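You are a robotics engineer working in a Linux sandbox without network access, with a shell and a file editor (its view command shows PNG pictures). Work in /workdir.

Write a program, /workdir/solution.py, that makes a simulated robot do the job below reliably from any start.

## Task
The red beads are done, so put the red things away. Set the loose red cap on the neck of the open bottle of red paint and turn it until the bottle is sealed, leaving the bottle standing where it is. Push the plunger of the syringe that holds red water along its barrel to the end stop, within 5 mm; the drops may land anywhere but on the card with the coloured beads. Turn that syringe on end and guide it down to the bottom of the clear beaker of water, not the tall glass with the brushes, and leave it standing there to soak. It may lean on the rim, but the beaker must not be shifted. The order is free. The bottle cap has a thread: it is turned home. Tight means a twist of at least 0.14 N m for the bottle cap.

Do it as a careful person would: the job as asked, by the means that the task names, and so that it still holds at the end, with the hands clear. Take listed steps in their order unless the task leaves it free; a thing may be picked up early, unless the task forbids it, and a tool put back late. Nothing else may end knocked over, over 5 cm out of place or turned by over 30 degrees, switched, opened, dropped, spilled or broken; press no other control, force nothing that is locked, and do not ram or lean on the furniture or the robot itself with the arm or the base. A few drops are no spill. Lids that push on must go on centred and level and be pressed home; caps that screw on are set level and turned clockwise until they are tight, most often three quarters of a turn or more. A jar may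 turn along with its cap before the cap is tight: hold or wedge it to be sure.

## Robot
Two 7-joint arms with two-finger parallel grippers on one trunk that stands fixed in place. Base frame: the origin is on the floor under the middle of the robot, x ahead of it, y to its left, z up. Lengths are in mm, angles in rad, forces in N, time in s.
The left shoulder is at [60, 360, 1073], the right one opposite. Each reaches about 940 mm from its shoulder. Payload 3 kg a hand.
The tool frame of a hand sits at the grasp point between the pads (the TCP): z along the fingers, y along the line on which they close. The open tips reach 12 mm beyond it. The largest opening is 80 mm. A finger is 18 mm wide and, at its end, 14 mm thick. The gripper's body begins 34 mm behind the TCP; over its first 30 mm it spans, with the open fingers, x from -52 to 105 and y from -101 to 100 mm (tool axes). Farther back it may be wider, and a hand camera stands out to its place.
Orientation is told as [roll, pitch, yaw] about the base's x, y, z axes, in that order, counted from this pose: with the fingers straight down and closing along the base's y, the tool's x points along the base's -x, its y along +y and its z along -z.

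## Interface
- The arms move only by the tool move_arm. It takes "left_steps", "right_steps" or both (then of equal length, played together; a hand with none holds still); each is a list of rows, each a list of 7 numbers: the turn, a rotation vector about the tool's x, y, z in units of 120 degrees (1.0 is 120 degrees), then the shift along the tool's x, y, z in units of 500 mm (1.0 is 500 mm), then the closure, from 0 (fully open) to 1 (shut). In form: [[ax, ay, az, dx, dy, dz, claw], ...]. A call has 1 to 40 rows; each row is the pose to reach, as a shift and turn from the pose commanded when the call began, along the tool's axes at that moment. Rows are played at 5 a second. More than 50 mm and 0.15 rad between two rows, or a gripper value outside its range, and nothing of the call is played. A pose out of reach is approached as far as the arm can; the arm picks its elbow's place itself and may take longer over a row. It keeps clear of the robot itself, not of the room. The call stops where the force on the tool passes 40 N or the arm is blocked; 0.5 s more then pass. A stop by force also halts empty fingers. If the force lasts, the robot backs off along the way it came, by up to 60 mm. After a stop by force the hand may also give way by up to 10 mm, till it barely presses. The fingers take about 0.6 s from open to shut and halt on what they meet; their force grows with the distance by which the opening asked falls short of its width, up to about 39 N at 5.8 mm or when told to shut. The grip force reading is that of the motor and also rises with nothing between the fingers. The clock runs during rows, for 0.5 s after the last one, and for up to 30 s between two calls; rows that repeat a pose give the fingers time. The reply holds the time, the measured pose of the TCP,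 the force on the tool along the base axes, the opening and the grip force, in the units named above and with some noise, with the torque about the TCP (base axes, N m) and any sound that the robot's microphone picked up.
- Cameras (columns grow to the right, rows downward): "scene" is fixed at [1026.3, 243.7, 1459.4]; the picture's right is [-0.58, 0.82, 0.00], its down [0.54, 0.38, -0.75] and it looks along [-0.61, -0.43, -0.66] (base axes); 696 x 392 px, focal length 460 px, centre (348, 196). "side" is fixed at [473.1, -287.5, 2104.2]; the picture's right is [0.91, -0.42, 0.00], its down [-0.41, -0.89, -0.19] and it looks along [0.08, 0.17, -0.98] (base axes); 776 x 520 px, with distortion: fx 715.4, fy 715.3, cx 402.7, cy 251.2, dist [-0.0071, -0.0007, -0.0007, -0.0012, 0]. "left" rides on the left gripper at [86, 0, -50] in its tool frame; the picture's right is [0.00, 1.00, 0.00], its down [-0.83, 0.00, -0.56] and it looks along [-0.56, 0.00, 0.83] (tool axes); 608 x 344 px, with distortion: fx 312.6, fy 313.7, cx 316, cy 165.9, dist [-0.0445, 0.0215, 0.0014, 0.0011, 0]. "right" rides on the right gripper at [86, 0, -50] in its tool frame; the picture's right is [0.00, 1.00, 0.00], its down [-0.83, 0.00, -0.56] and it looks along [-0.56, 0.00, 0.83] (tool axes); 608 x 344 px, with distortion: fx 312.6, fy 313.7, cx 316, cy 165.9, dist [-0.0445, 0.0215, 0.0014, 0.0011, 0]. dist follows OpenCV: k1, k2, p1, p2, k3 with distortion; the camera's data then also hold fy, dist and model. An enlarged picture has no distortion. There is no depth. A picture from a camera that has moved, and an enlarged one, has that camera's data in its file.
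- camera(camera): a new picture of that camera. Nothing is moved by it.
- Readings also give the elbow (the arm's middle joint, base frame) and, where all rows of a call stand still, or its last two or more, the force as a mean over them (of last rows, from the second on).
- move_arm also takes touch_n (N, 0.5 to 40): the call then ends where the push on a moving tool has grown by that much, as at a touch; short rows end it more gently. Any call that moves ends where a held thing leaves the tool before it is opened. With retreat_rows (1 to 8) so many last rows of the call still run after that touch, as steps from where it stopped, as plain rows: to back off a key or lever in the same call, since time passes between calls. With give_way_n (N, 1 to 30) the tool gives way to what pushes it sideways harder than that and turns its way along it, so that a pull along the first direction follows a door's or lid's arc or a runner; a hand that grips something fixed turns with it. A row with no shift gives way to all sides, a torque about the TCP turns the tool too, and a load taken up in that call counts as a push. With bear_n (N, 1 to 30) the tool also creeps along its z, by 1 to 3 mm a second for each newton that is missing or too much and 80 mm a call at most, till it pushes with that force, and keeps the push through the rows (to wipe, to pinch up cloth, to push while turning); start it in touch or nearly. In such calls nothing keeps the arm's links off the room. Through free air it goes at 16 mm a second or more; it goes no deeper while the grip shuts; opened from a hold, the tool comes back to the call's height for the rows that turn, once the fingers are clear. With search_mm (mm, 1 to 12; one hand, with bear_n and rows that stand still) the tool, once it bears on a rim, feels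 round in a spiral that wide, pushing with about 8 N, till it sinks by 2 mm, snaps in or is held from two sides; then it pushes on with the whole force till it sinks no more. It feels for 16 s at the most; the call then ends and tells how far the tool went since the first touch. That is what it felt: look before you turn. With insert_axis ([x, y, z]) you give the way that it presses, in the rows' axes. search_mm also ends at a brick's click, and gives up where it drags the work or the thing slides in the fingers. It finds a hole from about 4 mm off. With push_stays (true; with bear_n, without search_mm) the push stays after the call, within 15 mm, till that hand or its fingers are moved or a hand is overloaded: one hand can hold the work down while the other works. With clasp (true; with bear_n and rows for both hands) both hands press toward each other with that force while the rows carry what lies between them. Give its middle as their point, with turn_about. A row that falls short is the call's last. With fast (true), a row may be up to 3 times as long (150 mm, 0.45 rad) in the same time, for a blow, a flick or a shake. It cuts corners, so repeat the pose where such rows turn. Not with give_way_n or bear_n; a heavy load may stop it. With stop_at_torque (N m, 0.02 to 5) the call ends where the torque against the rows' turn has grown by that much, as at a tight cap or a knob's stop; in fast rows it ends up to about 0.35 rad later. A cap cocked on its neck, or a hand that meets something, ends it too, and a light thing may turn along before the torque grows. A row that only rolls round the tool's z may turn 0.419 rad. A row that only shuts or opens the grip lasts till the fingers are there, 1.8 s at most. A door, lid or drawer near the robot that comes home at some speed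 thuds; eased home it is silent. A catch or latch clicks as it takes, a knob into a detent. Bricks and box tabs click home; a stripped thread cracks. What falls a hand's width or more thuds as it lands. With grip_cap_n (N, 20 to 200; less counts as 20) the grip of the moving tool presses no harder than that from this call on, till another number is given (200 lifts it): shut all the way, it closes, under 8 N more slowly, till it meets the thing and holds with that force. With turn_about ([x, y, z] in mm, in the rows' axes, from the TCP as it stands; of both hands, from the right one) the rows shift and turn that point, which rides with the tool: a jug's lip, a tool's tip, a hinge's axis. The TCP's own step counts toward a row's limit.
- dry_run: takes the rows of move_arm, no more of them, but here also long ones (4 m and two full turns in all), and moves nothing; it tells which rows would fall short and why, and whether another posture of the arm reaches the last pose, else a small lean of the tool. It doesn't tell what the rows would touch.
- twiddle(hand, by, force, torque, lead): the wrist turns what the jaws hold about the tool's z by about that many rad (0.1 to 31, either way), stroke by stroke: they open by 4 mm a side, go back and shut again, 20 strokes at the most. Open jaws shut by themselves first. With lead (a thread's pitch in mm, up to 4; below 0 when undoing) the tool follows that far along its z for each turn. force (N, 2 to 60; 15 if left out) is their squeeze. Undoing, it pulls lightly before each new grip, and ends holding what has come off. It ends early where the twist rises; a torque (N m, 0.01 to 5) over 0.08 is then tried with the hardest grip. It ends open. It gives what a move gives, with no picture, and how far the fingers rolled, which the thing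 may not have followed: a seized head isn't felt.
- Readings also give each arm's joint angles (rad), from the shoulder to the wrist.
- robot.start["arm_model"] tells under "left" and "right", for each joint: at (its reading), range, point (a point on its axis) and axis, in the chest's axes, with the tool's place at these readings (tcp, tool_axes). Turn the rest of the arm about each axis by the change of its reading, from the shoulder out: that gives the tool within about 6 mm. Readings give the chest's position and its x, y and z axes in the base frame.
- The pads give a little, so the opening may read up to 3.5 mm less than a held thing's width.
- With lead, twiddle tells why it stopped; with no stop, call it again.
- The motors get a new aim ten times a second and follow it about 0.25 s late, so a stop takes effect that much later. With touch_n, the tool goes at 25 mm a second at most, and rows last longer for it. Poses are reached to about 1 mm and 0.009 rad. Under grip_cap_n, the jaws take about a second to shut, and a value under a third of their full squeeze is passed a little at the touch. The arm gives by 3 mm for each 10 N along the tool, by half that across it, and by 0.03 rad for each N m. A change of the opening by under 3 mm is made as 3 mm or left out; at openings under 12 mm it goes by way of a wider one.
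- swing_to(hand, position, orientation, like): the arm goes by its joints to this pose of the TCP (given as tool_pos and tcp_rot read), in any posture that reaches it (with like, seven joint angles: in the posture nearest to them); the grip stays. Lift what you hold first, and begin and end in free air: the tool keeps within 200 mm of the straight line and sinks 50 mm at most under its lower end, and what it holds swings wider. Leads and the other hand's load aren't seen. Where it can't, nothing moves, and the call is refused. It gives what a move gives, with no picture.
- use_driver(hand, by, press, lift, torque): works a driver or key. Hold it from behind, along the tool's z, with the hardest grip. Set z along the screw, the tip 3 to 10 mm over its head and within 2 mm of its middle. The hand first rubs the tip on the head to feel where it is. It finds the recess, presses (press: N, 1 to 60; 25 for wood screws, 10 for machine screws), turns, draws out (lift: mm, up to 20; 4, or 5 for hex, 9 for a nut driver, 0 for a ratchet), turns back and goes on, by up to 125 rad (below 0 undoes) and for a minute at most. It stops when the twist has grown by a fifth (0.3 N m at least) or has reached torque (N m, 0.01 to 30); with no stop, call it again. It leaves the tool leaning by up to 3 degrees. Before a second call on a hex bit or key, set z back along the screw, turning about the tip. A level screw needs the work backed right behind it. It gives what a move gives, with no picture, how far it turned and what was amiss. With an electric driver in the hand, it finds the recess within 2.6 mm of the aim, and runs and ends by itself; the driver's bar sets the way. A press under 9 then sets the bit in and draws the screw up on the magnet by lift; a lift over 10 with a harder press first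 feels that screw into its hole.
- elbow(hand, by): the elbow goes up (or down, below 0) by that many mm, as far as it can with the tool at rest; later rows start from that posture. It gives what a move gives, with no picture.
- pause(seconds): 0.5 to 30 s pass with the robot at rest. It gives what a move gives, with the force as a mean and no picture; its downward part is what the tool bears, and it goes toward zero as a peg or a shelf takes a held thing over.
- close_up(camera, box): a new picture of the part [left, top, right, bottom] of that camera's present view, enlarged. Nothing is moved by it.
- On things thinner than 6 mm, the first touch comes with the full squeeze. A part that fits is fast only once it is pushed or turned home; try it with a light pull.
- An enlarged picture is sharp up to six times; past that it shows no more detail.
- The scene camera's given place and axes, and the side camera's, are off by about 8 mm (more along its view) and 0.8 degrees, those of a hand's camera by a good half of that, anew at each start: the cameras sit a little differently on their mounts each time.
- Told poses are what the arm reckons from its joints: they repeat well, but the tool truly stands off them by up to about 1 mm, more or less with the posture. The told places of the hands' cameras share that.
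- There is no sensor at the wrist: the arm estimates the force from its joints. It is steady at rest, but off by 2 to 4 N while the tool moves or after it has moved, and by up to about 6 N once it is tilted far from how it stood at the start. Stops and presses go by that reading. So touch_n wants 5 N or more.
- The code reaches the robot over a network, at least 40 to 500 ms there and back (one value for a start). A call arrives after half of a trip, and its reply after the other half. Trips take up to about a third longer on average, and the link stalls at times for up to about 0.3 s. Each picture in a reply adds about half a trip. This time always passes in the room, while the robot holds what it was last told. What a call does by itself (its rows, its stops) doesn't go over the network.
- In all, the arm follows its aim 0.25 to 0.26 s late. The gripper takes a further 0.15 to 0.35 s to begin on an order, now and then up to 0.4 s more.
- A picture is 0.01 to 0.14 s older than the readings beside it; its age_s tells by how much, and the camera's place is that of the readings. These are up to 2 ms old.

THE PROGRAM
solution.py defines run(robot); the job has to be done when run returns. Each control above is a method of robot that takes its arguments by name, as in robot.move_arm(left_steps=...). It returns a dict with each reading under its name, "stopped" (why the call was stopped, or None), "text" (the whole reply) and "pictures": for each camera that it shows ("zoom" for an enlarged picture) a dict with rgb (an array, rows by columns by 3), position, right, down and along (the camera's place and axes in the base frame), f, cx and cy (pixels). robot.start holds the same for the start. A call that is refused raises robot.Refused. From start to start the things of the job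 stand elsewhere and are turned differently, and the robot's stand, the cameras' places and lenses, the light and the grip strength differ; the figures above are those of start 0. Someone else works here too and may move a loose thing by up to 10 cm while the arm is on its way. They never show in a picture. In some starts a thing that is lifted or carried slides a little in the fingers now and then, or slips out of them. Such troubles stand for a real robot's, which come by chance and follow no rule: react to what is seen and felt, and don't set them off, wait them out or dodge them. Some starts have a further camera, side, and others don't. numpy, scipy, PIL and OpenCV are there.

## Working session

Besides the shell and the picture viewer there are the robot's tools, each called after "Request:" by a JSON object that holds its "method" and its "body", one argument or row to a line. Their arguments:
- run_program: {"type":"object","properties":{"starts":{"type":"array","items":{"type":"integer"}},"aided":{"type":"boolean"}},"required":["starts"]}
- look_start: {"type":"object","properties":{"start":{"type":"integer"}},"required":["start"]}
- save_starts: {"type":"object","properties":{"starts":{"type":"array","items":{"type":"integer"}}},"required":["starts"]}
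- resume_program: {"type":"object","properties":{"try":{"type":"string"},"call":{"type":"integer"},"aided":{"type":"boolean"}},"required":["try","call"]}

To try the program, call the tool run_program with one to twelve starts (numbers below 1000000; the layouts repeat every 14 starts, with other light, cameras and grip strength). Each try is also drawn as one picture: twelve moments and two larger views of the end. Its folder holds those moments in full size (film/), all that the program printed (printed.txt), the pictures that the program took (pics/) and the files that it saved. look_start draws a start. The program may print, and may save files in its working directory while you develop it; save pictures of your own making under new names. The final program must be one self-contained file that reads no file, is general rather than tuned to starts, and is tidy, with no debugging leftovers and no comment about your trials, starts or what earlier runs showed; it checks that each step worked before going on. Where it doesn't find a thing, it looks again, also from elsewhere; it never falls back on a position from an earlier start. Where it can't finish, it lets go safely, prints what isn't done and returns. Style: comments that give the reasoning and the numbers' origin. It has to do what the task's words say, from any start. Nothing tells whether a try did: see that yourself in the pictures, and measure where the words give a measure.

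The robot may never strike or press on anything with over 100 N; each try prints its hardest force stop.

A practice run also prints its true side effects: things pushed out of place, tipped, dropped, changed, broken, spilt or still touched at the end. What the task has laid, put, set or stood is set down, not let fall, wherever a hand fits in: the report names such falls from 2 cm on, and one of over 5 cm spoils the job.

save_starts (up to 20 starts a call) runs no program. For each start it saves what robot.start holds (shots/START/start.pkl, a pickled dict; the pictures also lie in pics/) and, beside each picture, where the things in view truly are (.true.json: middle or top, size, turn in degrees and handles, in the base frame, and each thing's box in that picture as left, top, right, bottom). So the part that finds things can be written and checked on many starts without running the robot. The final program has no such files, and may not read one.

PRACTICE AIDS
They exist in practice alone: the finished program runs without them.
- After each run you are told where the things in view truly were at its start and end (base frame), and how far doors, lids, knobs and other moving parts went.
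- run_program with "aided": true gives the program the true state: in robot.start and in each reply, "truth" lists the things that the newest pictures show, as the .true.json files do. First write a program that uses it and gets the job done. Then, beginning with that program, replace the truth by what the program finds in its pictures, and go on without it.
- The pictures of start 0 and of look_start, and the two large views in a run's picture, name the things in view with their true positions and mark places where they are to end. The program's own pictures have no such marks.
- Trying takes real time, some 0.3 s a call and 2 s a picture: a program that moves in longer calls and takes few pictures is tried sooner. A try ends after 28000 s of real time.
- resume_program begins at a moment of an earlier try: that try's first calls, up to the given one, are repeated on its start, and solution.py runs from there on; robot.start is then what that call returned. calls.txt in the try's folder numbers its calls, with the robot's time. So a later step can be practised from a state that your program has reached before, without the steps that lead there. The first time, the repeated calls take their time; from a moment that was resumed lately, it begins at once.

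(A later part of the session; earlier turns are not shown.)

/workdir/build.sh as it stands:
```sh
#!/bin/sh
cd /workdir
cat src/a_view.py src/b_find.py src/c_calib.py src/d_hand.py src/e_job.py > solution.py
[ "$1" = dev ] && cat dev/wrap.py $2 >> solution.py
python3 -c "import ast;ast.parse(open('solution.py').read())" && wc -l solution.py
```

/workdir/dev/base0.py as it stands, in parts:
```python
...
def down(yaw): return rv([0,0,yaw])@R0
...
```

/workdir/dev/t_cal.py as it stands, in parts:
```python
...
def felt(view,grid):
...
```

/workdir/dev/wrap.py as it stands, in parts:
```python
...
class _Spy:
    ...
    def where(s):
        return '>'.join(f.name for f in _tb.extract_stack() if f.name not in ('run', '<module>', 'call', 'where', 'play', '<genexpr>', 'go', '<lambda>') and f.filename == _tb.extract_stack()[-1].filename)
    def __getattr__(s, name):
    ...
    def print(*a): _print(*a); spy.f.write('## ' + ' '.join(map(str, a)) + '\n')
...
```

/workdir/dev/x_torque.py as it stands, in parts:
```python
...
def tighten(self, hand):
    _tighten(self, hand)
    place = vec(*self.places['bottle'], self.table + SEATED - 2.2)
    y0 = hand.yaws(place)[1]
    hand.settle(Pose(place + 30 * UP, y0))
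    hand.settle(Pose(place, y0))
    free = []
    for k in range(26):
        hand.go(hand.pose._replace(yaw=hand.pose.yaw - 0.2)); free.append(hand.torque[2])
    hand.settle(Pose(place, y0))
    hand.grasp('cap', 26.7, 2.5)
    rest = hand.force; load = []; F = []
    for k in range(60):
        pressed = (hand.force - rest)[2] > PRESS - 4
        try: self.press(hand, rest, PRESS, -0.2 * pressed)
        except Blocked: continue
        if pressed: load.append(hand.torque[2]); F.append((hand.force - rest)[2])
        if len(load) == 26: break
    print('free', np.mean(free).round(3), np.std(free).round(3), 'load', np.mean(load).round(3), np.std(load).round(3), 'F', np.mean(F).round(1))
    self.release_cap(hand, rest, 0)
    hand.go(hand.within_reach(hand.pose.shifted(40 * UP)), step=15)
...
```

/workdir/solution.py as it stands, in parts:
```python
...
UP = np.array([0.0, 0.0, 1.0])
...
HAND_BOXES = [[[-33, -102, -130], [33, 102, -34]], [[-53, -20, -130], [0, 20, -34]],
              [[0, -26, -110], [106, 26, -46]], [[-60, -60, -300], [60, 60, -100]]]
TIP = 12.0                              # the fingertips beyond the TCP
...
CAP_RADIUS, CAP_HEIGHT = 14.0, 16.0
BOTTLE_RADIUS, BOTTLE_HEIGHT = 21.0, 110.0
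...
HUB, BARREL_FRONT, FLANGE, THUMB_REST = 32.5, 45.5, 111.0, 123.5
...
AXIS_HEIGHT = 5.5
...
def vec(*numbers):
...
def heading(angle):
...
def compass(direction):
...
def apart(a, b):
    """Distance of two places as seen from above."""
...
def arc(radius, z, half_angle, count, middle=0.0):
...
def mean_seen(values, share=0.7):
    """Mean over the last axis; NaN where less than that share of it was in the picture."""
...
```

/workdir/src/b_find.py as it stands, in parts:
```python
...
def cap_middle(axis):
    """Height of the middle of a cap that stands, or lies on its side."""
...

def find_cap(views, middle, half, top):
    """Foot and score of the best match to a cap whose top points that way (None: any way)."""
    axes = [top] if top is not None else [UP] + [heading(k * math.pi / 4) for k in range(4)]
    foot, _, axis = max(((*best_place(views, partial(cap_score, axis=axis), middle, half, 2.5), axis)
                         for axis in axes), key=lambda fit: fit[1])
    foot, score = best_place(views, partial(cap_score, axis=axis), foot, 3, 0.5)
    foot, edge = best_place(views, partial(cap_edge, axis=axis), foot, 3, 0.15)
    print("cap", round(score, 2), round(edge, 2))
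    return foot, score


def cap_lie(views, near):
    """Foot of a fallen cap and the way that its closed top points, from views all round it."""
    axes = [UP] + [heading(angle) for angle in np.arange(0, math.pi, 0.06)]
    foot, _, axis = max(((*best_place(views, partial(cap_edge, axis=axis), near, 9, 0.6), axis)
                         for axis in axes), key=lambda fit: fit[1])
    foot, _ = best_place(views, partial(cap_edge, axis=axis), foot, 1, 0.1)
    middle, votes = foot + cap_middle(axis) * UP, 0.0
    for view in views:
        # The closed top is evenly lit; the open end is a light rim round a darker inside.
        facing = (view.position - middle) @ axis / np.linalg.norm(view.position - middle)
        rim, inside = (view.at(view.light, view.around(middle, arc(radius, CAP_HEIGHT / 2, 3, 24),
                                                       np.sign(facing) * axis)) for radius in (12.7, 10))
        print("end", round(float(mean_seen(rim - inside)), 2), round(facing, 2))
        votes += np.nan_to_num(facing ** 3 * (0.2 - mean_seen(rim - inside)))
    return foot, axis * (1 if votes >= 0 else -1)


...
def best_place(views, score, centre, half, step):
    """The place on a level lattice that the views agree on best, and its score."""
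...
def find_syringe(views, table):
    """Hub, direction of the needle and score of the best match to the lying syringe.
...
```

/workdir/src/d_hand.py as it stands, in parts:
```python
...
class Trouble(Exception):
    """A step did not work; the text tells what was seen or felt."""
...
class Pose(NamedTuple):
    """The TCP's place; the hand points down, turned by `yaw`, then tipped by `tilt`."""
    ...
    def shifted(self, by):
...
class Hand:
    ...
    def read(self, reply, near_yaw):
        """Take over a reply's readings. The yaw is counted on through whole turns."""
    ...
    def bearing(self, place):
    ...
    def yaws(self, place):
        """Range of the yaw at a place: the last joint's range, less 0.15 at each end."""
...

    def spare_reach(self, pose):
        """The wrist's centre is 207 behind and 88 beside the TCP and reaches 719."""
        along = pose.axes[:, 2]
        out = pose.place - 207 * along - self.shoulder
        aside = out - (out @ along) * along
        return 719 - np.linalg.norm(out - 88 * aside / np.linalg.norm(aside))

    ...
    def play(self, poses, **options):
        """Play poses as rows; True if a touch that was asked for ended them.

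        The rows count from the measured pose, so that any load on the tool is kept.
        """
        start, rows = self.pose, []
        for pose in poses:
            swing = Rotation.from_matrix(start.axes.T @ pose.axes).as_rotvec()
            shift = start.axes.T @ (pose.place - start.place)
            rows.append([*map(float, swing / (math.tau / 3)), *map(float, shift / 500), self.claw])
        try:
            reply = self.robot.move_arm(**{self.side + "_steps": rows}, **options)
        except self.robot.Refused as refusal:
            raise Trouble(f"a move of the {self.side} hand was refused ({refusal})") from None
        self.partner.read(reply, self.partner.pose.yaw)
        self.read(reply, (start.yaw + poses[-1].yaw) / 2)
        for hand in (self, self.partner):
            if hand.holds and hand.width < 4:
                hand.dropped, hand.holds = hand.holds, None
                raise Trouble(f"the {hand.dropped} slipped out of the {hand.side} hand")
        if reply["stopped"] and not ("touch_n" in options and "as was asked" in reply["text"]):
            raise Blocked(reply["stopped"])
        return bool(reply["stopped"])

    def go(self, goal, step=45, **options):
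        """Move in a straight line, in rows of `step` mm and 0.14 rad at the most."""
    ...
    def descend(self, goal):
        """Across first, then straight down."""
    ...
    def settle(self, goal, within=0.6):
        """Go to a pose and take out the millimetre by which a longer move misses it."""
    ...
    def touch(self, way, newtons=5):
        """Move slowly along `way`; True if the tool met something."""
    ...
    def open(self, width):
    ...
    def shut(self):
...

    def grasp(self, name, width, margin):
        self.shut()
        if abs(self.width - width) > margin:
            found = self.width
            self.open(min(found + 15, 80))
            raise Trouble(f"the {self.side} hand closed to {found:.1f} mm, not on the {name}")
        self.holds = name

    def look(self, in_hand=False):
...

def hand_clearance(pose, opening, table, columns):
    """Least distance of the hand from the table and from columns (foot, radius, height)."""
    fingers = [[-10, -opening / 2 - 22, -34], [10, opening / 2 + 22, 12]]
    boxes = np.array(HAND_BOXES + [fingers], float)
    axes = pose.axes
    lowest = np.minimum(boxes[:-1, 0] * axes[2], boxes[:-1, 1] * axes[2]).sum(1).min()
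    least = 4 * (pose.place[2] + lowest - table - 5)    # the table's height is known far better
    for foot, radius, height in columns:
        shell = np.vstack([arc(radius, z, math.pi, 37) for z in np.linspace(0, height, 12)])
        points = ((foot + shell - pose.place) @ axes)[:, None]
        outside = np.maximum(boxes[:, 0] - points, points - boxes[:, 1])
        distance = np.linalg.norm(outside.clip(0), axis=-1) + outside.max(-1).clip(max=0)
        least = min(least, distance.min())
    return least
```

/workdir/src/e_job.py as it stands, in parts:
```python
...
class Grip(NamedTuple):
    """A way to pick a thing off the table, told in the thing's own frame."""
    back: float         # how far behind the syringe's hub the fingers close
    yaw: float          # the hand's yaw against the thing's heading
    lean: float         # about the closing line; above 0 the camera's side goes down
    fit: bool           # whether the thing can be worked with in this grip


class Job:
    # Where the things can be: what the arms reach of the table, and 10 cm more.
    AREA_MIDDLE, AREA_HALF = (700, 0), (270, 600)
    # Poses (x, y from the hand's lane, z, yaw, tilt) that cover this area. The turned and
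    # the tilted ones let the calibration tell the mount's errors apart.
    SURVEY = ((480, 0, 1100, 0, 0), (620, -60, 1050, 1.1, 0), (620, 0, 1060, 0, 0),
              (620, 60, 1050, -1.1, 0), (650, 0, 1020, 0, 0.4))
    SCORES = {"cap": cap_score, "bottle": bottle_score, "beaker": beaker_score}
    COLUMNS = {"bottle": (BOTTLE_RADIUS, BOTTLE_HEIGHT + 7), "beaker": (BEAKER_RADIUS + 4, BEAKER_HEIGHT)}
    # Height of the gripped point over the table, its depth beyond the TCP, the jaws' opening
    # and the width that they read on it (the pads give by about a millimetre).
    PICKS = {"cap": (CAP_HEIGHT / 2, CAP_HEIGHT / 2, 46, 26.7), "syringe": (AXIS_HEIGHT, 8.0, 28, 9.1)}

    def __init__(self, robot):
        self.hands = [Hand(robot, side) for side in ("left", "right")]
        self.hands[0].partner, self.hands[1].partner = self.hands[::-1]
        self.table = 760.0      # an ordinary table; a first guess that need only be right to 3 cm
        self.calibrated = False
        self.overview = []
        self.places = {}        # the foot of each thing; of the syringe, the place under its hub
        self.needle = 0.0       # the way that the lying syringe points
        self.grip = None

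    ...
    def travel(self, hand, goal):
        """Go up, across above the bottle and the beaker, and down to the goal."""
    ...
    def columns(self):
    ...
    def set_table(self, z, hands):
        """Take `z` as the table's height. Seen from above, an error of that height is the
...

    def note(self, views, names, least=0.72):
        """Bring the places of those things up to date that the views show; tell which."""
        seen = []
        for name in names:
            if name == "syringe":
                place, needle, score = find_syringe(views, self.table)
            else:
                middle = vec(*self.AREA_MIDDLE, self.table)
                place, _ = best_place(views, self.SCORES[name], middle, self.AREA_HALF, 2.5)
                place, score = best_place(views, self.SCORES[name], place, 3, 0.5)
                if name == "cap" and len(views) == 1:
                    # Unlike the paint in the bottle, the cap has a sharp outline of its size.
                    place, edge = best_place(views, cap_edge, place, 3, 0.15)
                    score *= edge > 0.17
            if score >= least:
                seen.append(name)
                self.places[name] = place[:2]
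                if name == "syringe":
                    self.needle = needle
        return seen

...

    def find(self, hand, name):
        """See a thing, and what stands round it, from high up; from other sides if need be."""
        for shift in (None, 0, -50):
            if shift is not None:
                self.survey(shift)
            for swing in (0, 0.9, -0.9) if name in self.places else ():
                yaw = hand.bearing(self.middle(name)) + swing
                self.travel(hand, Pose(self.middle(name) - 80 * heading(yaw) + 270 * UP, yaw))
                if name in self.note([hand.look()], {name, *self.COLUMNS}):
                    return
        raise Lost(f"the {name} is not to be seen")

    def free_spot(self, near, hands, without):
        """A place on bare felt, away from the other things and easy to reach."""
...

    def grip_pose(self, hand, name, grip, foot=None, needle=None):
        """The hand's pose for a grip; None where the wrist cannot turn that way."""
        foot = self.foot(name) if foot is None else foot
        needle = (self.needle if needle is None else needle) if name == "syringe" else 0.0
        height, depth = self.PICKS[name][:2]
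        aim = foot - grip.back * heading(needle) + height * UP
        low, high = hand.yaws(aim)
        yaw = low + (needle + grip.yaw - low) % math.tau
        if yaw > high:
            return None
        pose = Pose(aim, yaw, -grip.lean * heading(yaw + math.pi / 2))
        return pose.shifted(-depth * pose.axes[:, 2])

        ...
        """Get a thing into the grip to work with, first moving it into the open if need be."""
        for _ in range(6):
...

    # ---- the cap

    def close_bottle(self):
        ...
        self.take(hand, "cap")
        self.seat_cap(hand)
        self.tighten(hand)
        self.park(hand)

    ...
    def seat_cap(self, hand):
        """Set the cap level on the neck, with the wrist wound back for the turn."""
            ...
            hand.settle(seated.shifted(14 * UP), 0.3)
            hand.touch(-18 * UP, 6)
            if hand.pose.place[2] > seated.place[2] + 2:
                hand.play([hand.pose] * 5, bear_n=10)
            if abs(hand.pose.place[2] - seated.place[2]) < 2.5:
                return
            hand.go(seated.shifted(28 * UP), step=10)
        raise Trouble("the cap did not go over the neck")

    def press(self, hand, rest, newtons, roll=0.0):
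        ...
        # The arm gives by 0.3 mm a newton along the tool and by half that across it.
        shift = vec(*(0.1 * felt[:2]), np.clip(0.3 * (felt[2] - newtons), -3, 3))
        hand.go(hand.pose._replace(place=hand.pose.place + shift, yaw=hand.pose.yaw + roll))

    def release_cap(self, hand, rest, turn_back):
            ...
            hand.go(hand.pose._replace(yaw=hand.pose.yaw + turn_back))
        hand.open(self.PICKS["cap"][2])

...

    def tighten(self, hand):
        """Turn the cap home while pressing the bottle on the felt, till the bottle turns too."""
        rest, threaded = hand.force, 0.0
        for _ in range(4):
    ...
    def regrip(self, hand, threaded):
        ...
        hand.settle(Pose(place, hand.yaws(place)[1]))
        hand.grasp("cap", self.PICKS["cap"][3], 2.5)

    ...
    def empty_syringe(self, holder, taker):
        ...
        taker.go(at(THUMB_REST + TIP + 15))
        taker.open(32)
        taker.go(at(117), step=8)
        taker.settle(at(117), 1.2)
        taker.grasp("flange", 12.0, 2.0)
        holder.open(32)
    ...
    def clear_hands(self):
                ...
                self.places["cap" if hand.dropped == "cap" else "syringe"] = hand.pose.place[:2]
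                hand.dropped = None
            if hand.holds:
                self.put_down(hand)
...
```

```bash
cd /workdir && python3 - <<'EOF'
p='src/b_find.py'; s=open(p).read()
old=s[s.index('def find_cap('):s.index('def cap_lie(')]
new='''def find_cap(views, middle, half, top):
    """Foot and score of the best match to a cap whose top points that way (None: any way)."""
    axes = [top] if top is not None else [UP] + [heading(k * math.pi / 6) for k in range(6)]
    foot, _, axis = max(((*best_place(views, partial(cap_score, axis=axis), middle, half, 2.5), axis)
                         for axis in axes), key=lambda fit: fit[1])
    foot, score = best_place(views, partial(cap_score, axis=axis), foot, 3, 0.5)
    return best_place(views, partial(cap_edge, axis=axis), foot, 3, 0.15)[0], score


def behind_bottle(view, place, foot):
    sight = np.linspace(view.position, place, 100) - foot
    return ((np.hypot(sight[:, 0], sight[:, 1]) < BOTTLE_RADIUS) & (sight[:, 2] < BOTTLE_HEIGHT)).any()


'''
s=s.replace(old,new).replace("(0.2 - mean_seen(rim - inside))","(0.25 - mean_seen(rim - inside))")
open(p,'w').write(s)

p='src/d_hand.py'; s=open(p).read()
s=s.replace('''        if reply["stopped"] and not ("touch_n" in options and "as was asked" in reply["text"]):
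''','''        asked = "touch_n" in options and "as was asked" in reply["text"] or "search_mm" in options
        if reply["stopped"] and not asked:
''')
s=s.replace('''def hand_clearance(''','''def leaning(place, yaw, lean):
    """A pose tipped about the closing line; with `lean` above 0 the camera's side goes down."""
    return Pose(place, yaw, -lean * heading(yaw + math.pi / 2))


def hand_clearance(''')
open(p,'w').write(s)

p='src/e_job.py'; s=open(p).read()
s=s.replace('''    lean: float         # about the closing line; above 0 the camera's side goes down
''','''    lean: float         # the hand's lean as it picks the thing up
    release: float      # and as it puts it down; the difference tips the thing over
''')
s=s.replace('''    # Height of the gripped point over the table, its depth beyond the TCP, the jaws' opening
    # and the width that they read on it (the pads give by about a millimetre).
    PICKS = {"cap": (CAP_HEIGHT / 2, CAP_HEIGHT / 2, 46, 26.7), "syringe": (AXIS_HEIGHT, 8.0, 28, 9.1)}
''','''    # The jaws' opening for a thing, and the width that they read on it (the pads give a little).
    JAWS = {"cap": (46, 26.7), "syringe": (28, 9.1), "flange": (32, 11.8)}
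''')
s=s.replace('''        self.needle = 0.0       # the way that the lying syringe points
''','''        self.points = {"cap": UP}   # the way that the cap's top and the needle point; None: unknown
''')
old=s[s.index('    def note('):s.index('    def find(')]
new='''    def note(self, views, names, least=None):
        """Bring the places of those things up to date that the views show; tell which."""
        seen, area = [], (vec(*self.AREA_MIDDLE, self.table), self.AREA_HALF)
        for name in sorted(names):
            if name == "syringe":
                place, needle, score = find_syringe(views, self.table)
            elif name == "cap":
                place, score = find_cap(views, *area, self.points["cap"])
                # The paint is as red as the cap.
                if "bottle" in self.places and all(behind_bottle(v, place, self.foot("bottle")) for v in views):
                    continue
            else:
                place, _ = best_place(views, self.SCORES[name], *area, 2.5)
                place, score = best_place(views, self.SCORES[name], place, 3, 0.5)
            if score >= (least or self.LEAST_SCORE[name]):
                seen.append(name)
                self.places[name] = place[:2]
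                if name == "syringe":
                    self.points[name] = needle
            elif name in ("cap", "syringe") or len(names) == 1:
                print("missed", name, round(score, 2))
        return seen

    def middle(self, name):
        return self.foot(name) - 45 * self.points[name] if name == "syringe" else self.foot(name)

    def inspect_cap(self, hand):
        """Look at a fallen cap from four sides to learn how it lies."""
        foot, views = self.foot("cap"), []
        for swing in (-1.2, -0.4, 0.4, 1.2):
            self.travel(hand, Pose(foot + 160 * UP, hand.bearing(foot) + swing))
            views.append(hand.look())
        foot, self.points["cap"] = cap_lie(views, foot)
        self.places["cap"] = foot[:2]
        print("lie", self.points["cap"].round(2))

'''
s=s.replace(old,new)
s=s.replace('''    SCORES = {"cap": cap_score, "bottle": bottle_score, "beaker": beaker_score}
''','''    SCORES = {"bottle": bottle_score, "beaker": beaker_score}
    LEAST_SCORE = {"cap": 0.6, "bottle": 0.72, "beaker": 0.66, "syringe": 0.6}
''')
old=s[s.index('    def grip_pose('):s.index('    # ---- the cap')]
new='''    def grip_pose(self, hand, name, grip):
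        """The hand's pose for a grip; None where the wrist cannot turn that way."""
        points = self.points[name]
        height = cap_middle(points) if name == "cap" else AXIS_HEIGHT
        aim = self.foot(name) - grip.back * points + height * UP
        yaw = hand.wrist_yaw(aim, compass(points) + grip.yaw)
        if yaw is None:
            return None
        pose = leaning(aim, yaw, grip.lean)
        # The thing lies 8 mm beyond the TCP, or as much more as keeps the tips off the table.
        depth = max(8, (tips_below(grip.lean) + 0.6 - height) / math.cos(grip.lean))
        return pose.shifted(-depth * pose.axes[:, 2])

    def room_for(self, hand, name, pose):
        if pose is None or hand.spare_reach(pose) < 0:
            return -math.inf
        return hand_clearance(pose, self.JAWS[name][0], self.columns())

    def grips(self, name):
        if name == "syringe":
            # To work with: by the barrel's back half, with the camera over the needle.
            return [Grip(station - HUB, yaw, lean, lean, (yaw, lean) == (math.pi, 0) and 70 <= station)
                    for station in (86, 78, 70, 62, 54) for yaw in (math.pi, 0)
                    for lean in (0, 0.17, 0.3, -0.3, -0.55)]
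        top, all_round = self.points["cap"][2], np.arange(0, math.tau, 0.1)
        if top > 0:
            return [Grip(0, yaw, lean, lean, lean == 0) for yaw in all_round for lean in (0, 0.17, 0.3, 0.5)]
        # A fallen cap is tipped as far as the hand can lean at the table, and settles by itself:
        # from its side on to its rim, from upside down on to its side.
        return ([Grip(0, yaw, lean, -0.85, False) for yaw in (all_round if top else [math.pi])
                 for lean in (0.5, 0.3, 0)]
                + [Grip(0, yaw, lean, 0.6, False) for yaw in (all_round if top else [0])
                   for lean in (-0.7, -0.5, -0.3, 0)])

    def choose_grip(self, hand, name):
        """The grip to work with if the hand has room for it; else one to move the thing by."""
        def merit(grip):
            pose = self.grip_pose(hand, name, grip)
            room = self.room_for(hand, name, pose)
            if room < 4:
                return -math.inf
            return (min(room, 22) + 30 * (grip.fit and room > 8) + 40 * abs(grip.lean - grip.release)
                    + grip.back / 20 - 8 * abs(grip.lean) - abs(pose.yaw - hand.pose.yaw))

        grip = max(self.grips(name), key=merit)
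        if merit(grip) == -math.inf:
            raise Trouble(f"the {hand.side} hand has no room to grip the {name}")
        return grip

    def pick(self, hand, name):
        """Pick a thing up. False if it no longer lay where the grip was planned."""
        self.find(hand, name)
        if self.points[name] is None:
            self.inspect_cap(hand)
        self.grip = grip = self.choose_grip(hand, name)
        hand.open(self.JAWS[name][0])
        pose = planned = self.grip_pose(hand, name, grip)
        for rise in (145, 45) if grip.fit else (145,):
            above = Pose(pose.place + rise * UP, pose.yaw)
            if rise > BOTTLE_HEIGHT:
                # The camera looks back under the hand, so from high up the hand stands off a little.
                self.travel(hand, above.shifted(25 * above.axes[:, 0]))
            else:
                hand.descend(above)
            seen = self.note([hand.look()], {name, *self.COLUMNS})
            pose = self.grip_pose(hand, name, grip)
            if name not in seen or self.room_for(hand, name, pose) < 3 or apart(pose.place, planned.place) > 12:
                return False
        if not grip.fit:
            hand.descend(pose.shifted(35 * UP))
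        hand.settle(pose.shifted(12 * UP))
        # The fingertips feel for the table on both sides of the thing.
        met = hand.touch((self.table + tips_below(grip.lean) - 8 - hand.pose.place[2]) * UP)
        error = hand.pose.place[2] - tips_below(grip.lean) - self.table
        if not met or abs(error) > 5.5:
            raise Trouble(f"the fingers did not meet the table beside the {name}")
        if grip.lean == 0:
            self.set_table(self.table + error, self.hands)
        hand.settle(pose.shifted(error * UP))
        hand.grasp(name, self.JAWS[name][1])
        return True

    def put_down(self, hand):
        """Set what the hand holds on a free spot, lying as it is best picked again."""
        held = hand.holds
        name = "cap" if held == "cap" else "syringe"
        lean = -1.1 if held == "flange" else self.grip.release
        spot = self.free_spot(self.middle(name), [hand], name)
        # Best the hand leans in towards its shoulder, and a syringe lies across the table.
        best = hand.bearing(spot) + math.pi * (lean < 0)
        if held == "syringe":
            best = hand.sign * math.pi / 2 - self.grip.yaw

        def merit(yaw):
            room = self.room_for(hand, name, leaning(spot + 20 * UP, yaw, lean))
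            return min(room, 30) - 8 * abs(math.remainder(yaw - best, math.tau))

        yaw = max(np.linspace(*hand.yaws(spot), 60), key=merit)
        pose = leaning(spot + (65 if held == "flange" else 40) * UP, yaw, lean)
        self.travel(hand, pose)
        hand.touch(-45 * UP)
        self.places[name] = spot[:2]
        self.points[name] = heading(yaw) if name == "syringe" else UP if lean == self.grip.lean else None
        hand.open(self.JAWS[held][0])
        hand.go(hand.pose.shifted(40 * UP), step=20)

    def take(self, hand, name):
        """Get a thing into the grip to work with, first moving it into the open if need be."""
        for _ in range(8):
            if self.pick(hand, name):
                if self.grip.fit:
                    return
                self.put_down(hand)
        raise Trouble(f"the {name} could not be taken")

'''
s=s.replace(old,new)
s=s.replace('''            hand.touch(-18 * UP, 6)
            if hand.pose.place[2] > seated.place[2] + 2:
                hand.play([hand.pose] * 5, bear_n=10)
            if abs(hand.pose.place[2] - seated.place[2]) < 2.5:
                return
''','''            rest = hand.force
            hand.touch(-18 * UP, 6)
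            if hand.pose.place[2] > seated.place[2] + 2.5:
                hand.play([hand.pose] * 5, bear_n=8, search_mm=2.5)
            if abs(hand.pose.place[2] - seated.place[2]) < 2.5:
                return rest
''')
s=s.replace('''        self.seat_cap(hand)
        self.tighten(hand)
''','''        rest = self.seat_cap(hand)
        self.tighten(hand, rest)
''')
s=s.replace('''        shift = vec(*(0.1 * felt[:2]), np.clip(0.3 * (felt[2] - newtons), -3, 3))
        hand.go(hand.pose._replace(place=hand.pose.place + shift, yaw=hand.pose.yaw + roll))
''','''        astray = hand.pose.place[:2] - self.places["bottle"]
        shift = vec(*(0.1 * felt[:2] - 0.15 * astray), np.clip(0.3 * (felt[2] - newtons), -3, 3))
        hand.go(Pose(hand.pose.place + shift, hand.pose.yaw + roll))
''')
s=s.replace('''    def tighten(self, hand):''','''    def tighten(self, hand, rest):''').replace("rest, threaded = hand.force, 0.0","threaded = 0.0")
s=s.replace('self.PICKS["cap"][2]','self.JAWS["cap"][0]').replace('self.PICKS["cap"][3], 2.5','self.JAWS["cap"][1]')
s=s.replace('''taker.open(32)''','''taker.open(self.JAWS["flange"][0])''').replace('''taker.grasp("flange", 12.0, 2.0)''','''taker.grasp("flange", self.JAWS["flange"][1])''')
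s=s.replace('''                hand.dropped = None
''','''                if hand.dropped == "cap":
                    self.points["cap"] = None
                hand.dropped = None
''')
open(p,'w').write(s)

p='src/d_hand.py'; s=open(p).read()
s=s.replace('''    def grasp(self, name, width, margin):
        self.shut()
        if abs(self.width - width) > margin:''','''    def grasp(self, name, width):
        self.shut()
        if abs(self.width - width) > 2.2:''')
s=s.replace('''    def spare_reach(''','''    def wrist_yaw(self, place, direction):
        """The yaw within that range which faces a direction; None if there is none."""
        low, high = self.yaws(place)
        yaw = low + (direction - low) % math.tau
        return yaw if yaw <= high else None

    def spare_reach(''')
old=s[s.index('def hand_clearance('):]
new='''def tips_below(lean):
    """Height of the TCP over a table that the fingertips, 18 mm wide, just press on."""
    return TIP * math.cos(lean) + 9 * abs(math.sin(lean)) + 1


def hand_clearance(pose, opening, columns):
    """Least distance of the hand from upright columns (foot, radius, height)."""
    fingers = [[-10, -opening / 2 - 22, -34], [10, opening / 2 + 22, TIP]]
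    boxes = np.array(HAND_BOXES + [fingers], float)
    least = math.inf
    for foot, radius, height in columns:
        shell = np.vstack([arc(radius, z, math.pi, 37) for z in np.linspace(0, height, 12)])
        points = ((foot + shell - pose.place) @ pose.axes)[:, None]
        outside = np.maximum(boxes[:, 0] - points, points - boxes[:, 1])
        distance = np.linalg.norm(outside.clip(0), axis=-1) + outside.max(-1).clip(max=0)
        least = min(least, distance.min())
    return least


'''
s=s.replace(old,new)
open(p,'w').write(s)
s=open('dev/wrap.py').read().replace("'<lambda>')","'<lambda>', 'attempt')")
open('dev/wrap.py','w').write(s)
EOF
./build.sh dev; grep -n "PICKS\|self.needle" solution.py
```

```text
1122 solution.py
```

Request:
{"method": "run_program", "body": {
  "starts": [2,10,21,23,26,27],
  "aided": true
}}

```text
start 2: the program ran to its end; ended at 208 s after 191 calls; force stops 0; side effects: none; picture: runs/016_start2/film.png
truly, at the start (base frame, mm): bottle of red watercolour middle [789.0, -104.0, 815.0], turned 125.0 degrees; blue-hub syringe plunger middle [700.0, -94.0, 767.0], slid to 30.6 (shut 0.0, open 53.0); blue-hub syringe middle [700.0, -156.0, 765.0], turned 0.0 degrees; lab beaker middle [729.0, 98.0, 807.0], turned -41.0 degrees; bottle cap middle [620.0, -250.0, 768.0], turned -90.0 degrees
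truly, at the end (base frame, mm): bottle of red watercolour middle [788.0, -105.0, 815.0], turned 120.0 degrees; blue-hub syringe plunger middle [754.0, 97.0, 848.0], slid to 0.0 (shut 0.0, open 53.0); blue-hub syringe middle [746.0, 97.0, 818.0], turned -20.0 degrees; lab beaker middle [729.0, 98.0, 807.0], turned -41.0 degrees
truly, parts that move: blue-hub syringe plunger slides from 0 (shut) to 53 (open) mm: 30.6 at the start, -0 to 30.6 on the way, 0 at the end; green-hub syringe plunger slides from 0 (shut) to 53 (open) mm: -0 at the start, -0 to -0 on the way, -0 at the end; yellow-hub syringe plunger slides from 0 (shut) to 53 (open) mm: 25.5 at the start, 25.5 to 25.5 on the way, 25.5 at the end
threaded 264 True
push True 122.7
bottom True 5.100000000000023

start 10: the program ran to its end; ended at 235 s after 223 calls; force stops 0; side effects: none; picture: runs/016_start10/film.png
truly, at the start (base frame, mm): bottle of red watercolour middle [837.0, -151.0, 815.0], turned 1.0 degrees; blue-hub syringe plunger middle [650.0, -44.0, 767.0], slid to 30.6 (shut 0.0, open 53.0); blue-hub syringe middle [650.0, -106.0, 765.0], turned 0.0 degrees; lab beaker middle [600.0, 356.0, 807.0], turned 94.0 degrees; bottle cap middle [570.0, -200.0, 768.0], turned -90.0 degrees; green-hub syringe middle [769.0, -294.0, 765.0], turned 176.0 degrees; green-hub syringe plunger middle [767.0, -326.0, 766.0], slid to -0.0 (shut 0.0, open 53.0); needle guard middle [803.0, -260.0, 765.0], turned -177.0 degrees; yellow-hub syringe middle [805.0, -299.0, 765.0], turned -177.0 degrees; yellow-hub syringe plunger middle [808.0, -356.0, 767.0], slid to 25.5 (shut 0.0, open 53.0); needle guard middle [772.0, -469.0, 763.0], turned -20.0 degrees
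truly, at the end (base frame, mm): bottle of red watercolour middle [834.0, -153.0, 815.0], turned -25.0 degrees; blue-hub syringe plunger middle [577.0, 364.0, 848.0], slid to 0.1 (shut 0.0, open 53.0); blue-hub syringe middle [586.0, 361.0, 817.0], turned -1.0 degrees; lab beaker middle [600.0, 356.0, 807.0], turned 94.0 degrees
truly, parts that move: blue-hub syringe plunger slides from 0 (shut) to 53 (open) mm: 30.6 at the start, -0 to 30.6 on the way, 0.1 at the end; green-hub syringe plunger slides from 0 (shut) to 53 (open) mm: -0 at the start, -0 to -0 on the way, -0 at the end; yellow-hub syringe plunger slides from 0 (shut) to 53 (open) mm: 25.5 at the start, 25.5 to 25.5 on the way, 25.5 at the end
threaded 288 True
push True 121.5
bottom True 4.600000000000023

start 21: the program crashed; ended at 288 s after 145 calls; force stops 1, the hardest at 51 N; side effects: red bottle was pushed out of place; red bottle/cap is still touched; picture: runs/016_start21/film.png
truly, at the start (base frame, mm): bottle of red watercolour middle [563.0, -3.0, 815.0], turned 153.0 degrees; blue-hub syringe plunger middle [700.0, 6.0, 767.0], slid to 30.6 (shut 0.0, open 53.0); blue-hub syringe middle [700.0, -56.0, 765.0], turned 0.0 degrees; lab beaker middle [645.0, 124.0, 807.0], turned 66.0 degrees; bottle cap middle [620.0, -150.0, 768.0], turned -90.0 degrees
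truly, at the end (base frame, mm): bottle of red watercolour middle [499.0, 13.0, 960.0], turned -80.0 degrees; blue-hub syringe plunger middle [700.0, 6.0, 767.0], slid to 30.6 (shut 0.0, open 53.0); blue-hub syringe middle [700.0, -56.0, 765.0], turned 0.0 degrees; lab beaker middle [645.0, 124.0, 807.0], turned 66.0 degrees; bottle cap middle [504.0, 11.0, 1013.0], turned -126.0 degrees
truly, parts that move: blue-hub syringe plunger slides from 0 (shut) to 53 (open) mm: 30.6 at the start, 30.6 to 30.6 on the way, 30.6 at the end; green-hub syringe plunger slides from 0 (shut) to 53 (open) mm: -0 at the start, -0 to -0 on the way, -0 at the end; yellow-hub syringe plunger slides from 0 (shut) to 53 (open) mm: 25.5 at the start, 25.5 to 25.5 on the way, 25.5 at the end
le "solution.py", line 894, in sight_neck
    self.find(hand, "bottle")
    ~~~~~~~~~^^^^^^^^^^^^^^^^
  File "solution.py", line 723, in find
    self.survey(shift)
    ~~~~~~~~~~~^^^^^^^
  File "solution.py", line 669, in survey
    self.travel(hand, Pose(vec(x + shift, y + 240 * hand.sign, z), yaw, vec(0, tilt, 0)))
    ~~~~~~~~~~~^^^^^^^^^^^^^^^^^^^^^^^^^^^^^^^^^^^^^^^^^^^^^^^^^^^^^^^^^^^^^^^^^^^^^^^^^^
  File "solution.py", line 641, in travel
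    hand.go(hand.within_reach(goal.at_height(max(height, goal.place[2]))))
    ~~~~~~~^^^^^^^^^^^^^^^^^^^^^^^^^^^^^^^^^^^^^^^^^^^^^^^^^^^^^^^^^^^^^^^
  File "solution.py", line 533, in go
    return any(self.play(poses[k:k + leg], **options) for k in range(0, count, leg))
  File "solution.py", line 533, in <genexpr>
    return any(self.play(poses[k:k + leg], **options) for k in range(0, count, leg))
               ~~~~~~~~~^^^^^^^^^^^^^^^^^^^^^^^^^^^^^
  File "solution.py", line 522, in play
    raise Blocked(reply["stopped"])
<run_path>.Blocked: stopped in row 8 (left hand): the force on the tool passed its limit at 51 N (the readings are from after the stop) (hand on the other arm); the commanded pose is now the measured one

During handling of the above exception, another exception occurred:

Traceback (most recent call last):
  File "solution.py", line 1120, in run
    try: _run(spy)
         ~~~~^^^^^
  File "solution.py", line 1076, in run
    job.attempt(step)
    ~~~~~~~~~~~^^^^^^
  File "solution.py", line 1068, in attempt
    self.clear_hands()
    ~~~~~~~~~~~~~~~~^^
  File "solution.py", line 1052, in clear_hands
    self.put_down(hand)
    ~~~~~~~~~~~~~^^^^^^
  File "solution.py", line 838, in put_down
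    spot = self.free_spot(self.middle(name), [hand], name)
  File "solution.py", line 735, in free_spot
    felt = bare_felt(self.overview, grid).astype(np.uint8)
           ~~~~~~~~~^^^^^^^^^^^^^^^^^^^^^
  File "solution.py", line 350, in bare_felt
    return mean_seen(np.stack(votes, -1), 0.01) > 0.6
                     ~~~~~~~~^^^^^^^^^^^
ValueError: need at least one array to stack

start 23: the program ran to its end; ended at 245 s after 192 calls; force stops 0; side effects: none; picture: runs/016_start23/film.png
truly, at the start (base frame, mm): bottle of red watercolour middle [640.0, -289.0, 815.0], turned -30.0 degrees; blue-hub syringe plunger middle [650.0, -94.0, 767.0], slid to 30.6 (shut 0.0, open 53.0); blue-hub syringe middle [650.0, -156.0, 765.0], turned 0.0 degrees; lab beaker middle [616.0, 133.0, 807.0], turned -80.0 degrees; bottle cap middle [570.0, -250.0, 768.0], turned -90.0 degrees; green-hub syringe plunger middle [767.0, -376.0, 766.0], slid to -0.0 (shut 0.0, open 53.0); green-hub syringe middle [769.0, -344.0, 765.0], turned 176.0 degrees; needle guard middle [772.0, -519.0, 763.0], turned -20.0 degrees
truly, at the end (base frame, mm): bottle of red watercolour middle [638.0, -290.0, 815.0], turned -43.0 degrees; blue-hub syringe plunger middle [639.0, 122.0, 848.0], slid to 0.1 (shut 0.0, open 53.0); blue-hub syringe middle [631.0, 126.0, 818.0], turned -22.0 degrees; lab beaker middle [616.0, 133.0, 807.0], turned -80.0 degrees; bottle cap middle [638.0, -290.0, 866.0], turned -167.0 degrees
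truly, parts that move: blue-hub syringe plunger slides from 0 (shut) to 53 (open) mm: 30.6 at the start, -0 to 30.6 on the way, 0.1 at the end; green-hub syringe plunger slides from 0 (shut) to 53 (open) mm: -0 at the start, -0 to -0 on the way, -0 at the end; yellow-hub syringe plunger slides from 0 (shut) to 53 (open) mm: 25.5 at the start, 25.5 to 25.5 on the way, 25.5 at the end
threaded 273 True
missed syringe 0.49
push True 124.7
bottom True 3.2999999999999545

start 26: the program ran to its end; ended at 189 s after 169 calls; force stops 0; side effects: none; picture: runs/016_start26/film.png
truly, at the start (base frame, mm): bottle of red watercolour middle [660.0, -435.0, 815.0], turned -143.0 degrees; blue-hub syringe plunger middle [650.0, -94.0, 767.0], slid to 30.6 (shut 0.0, open 53.0); blue-hub syringe middle [650.0, -156.0, 765.0], turned 0.0 degrees; lab beaker middle [556.0, 6.0, 807.0], turned -141.0 degrees; bottle cap middle [570.0, -250.0, 768.0], turned -90.0 degrees
truly, at the end (base frame, mm): bottle of red watercolour middle [657.0, -436.0, 815.0], turned -149.0 degrees; blue-hub syringe plunger middle [540.0, 24.0, 848.0], slid to 0.1 (shut 0.0, open 53.0); blue-hub syringe middle [546.0, 18.0, 818.0], turned -34.0 degrees; lab beaker middle [556.0, 6.0, 807.0], turned -141.0 degrees; bottle cap middle [657.0, -436.0, 866.0], turned -175.0 degrees
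truly, parts that move: blue-hub syringe plunger slides from 0 (shut) to 53 (open) mm: 30.6 at the start, -0 to 30.6 on the way, 0.1 at the end; green-hub syringe plunger slides from 0 (shut) to 53 (open) mm: -0 at the start, -0 to -0 on the way, -0 at the end; yellow-hub syringe plunger slides from 0 (shut) to 53 (open) mm: 25.5 at the start, 25.5 to 25.5 on the way, 25.5 at the end
threaded 266 True
push True 124.1
bottom True 5.2999999999999545

start 27: the program ran to its end; ended at 502 s after 294 calls; force stops 0; side effects: none; picture: runs/016_start27/film.png
truly, at the start (base frame, mm): bottle of red watercolour middle [744.0, 23.0, 815.0], turned 41.0 degrees; blue-hub syringe plunger middle [650.0, -44.0, 767.0], slid to 30.6 (shut 0.0, open 53.0); blue-hub syringe middle [650.0, -106.0, 765.0], turned 0.0 degrees; lab beaker middle [570.0, 130.0, 807.0], turned 26.0 degrees; bottle cap middle [570.0, -200.0, 768.0], turned -90.0 degrees
truly, at the end (base frame, mm): bottle of red watercolour middle [748.0, 22.0, 815.0], turned 35.0 degrees; blue-hub syringe plunger middle [592.0, 146.0, 850.0], slid to 0.2 (shut 0.0, open 53.0); blue-hub syringe middle [587.0, 142.0, 819.0], turned -23.0 degrees; lab beaker middle [570.0, 130.0, 807.0], turned 26.0 degrees
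truly, parts that move: blue-hub syringe plunger slides from 0 (shut) to 53 (open) mm: 30.6 at the start, -0 to 30.6 on the way, 0.2 at the end; green-hub syringe plunger slides from 0 (shut) to 53 (open) mm: -0 at the start, -0 to -0 on the way, -0 at the end; yellow-hub syringe plunger slides from 0 (shut) to 53 (open) mm: 25.5 at the start, 25.5 to 25.5 on the way, 25.5 at the end
the cap did not go over the neck
threaded 271 True
push True 123.3
bottom True 5.899999999999977
```

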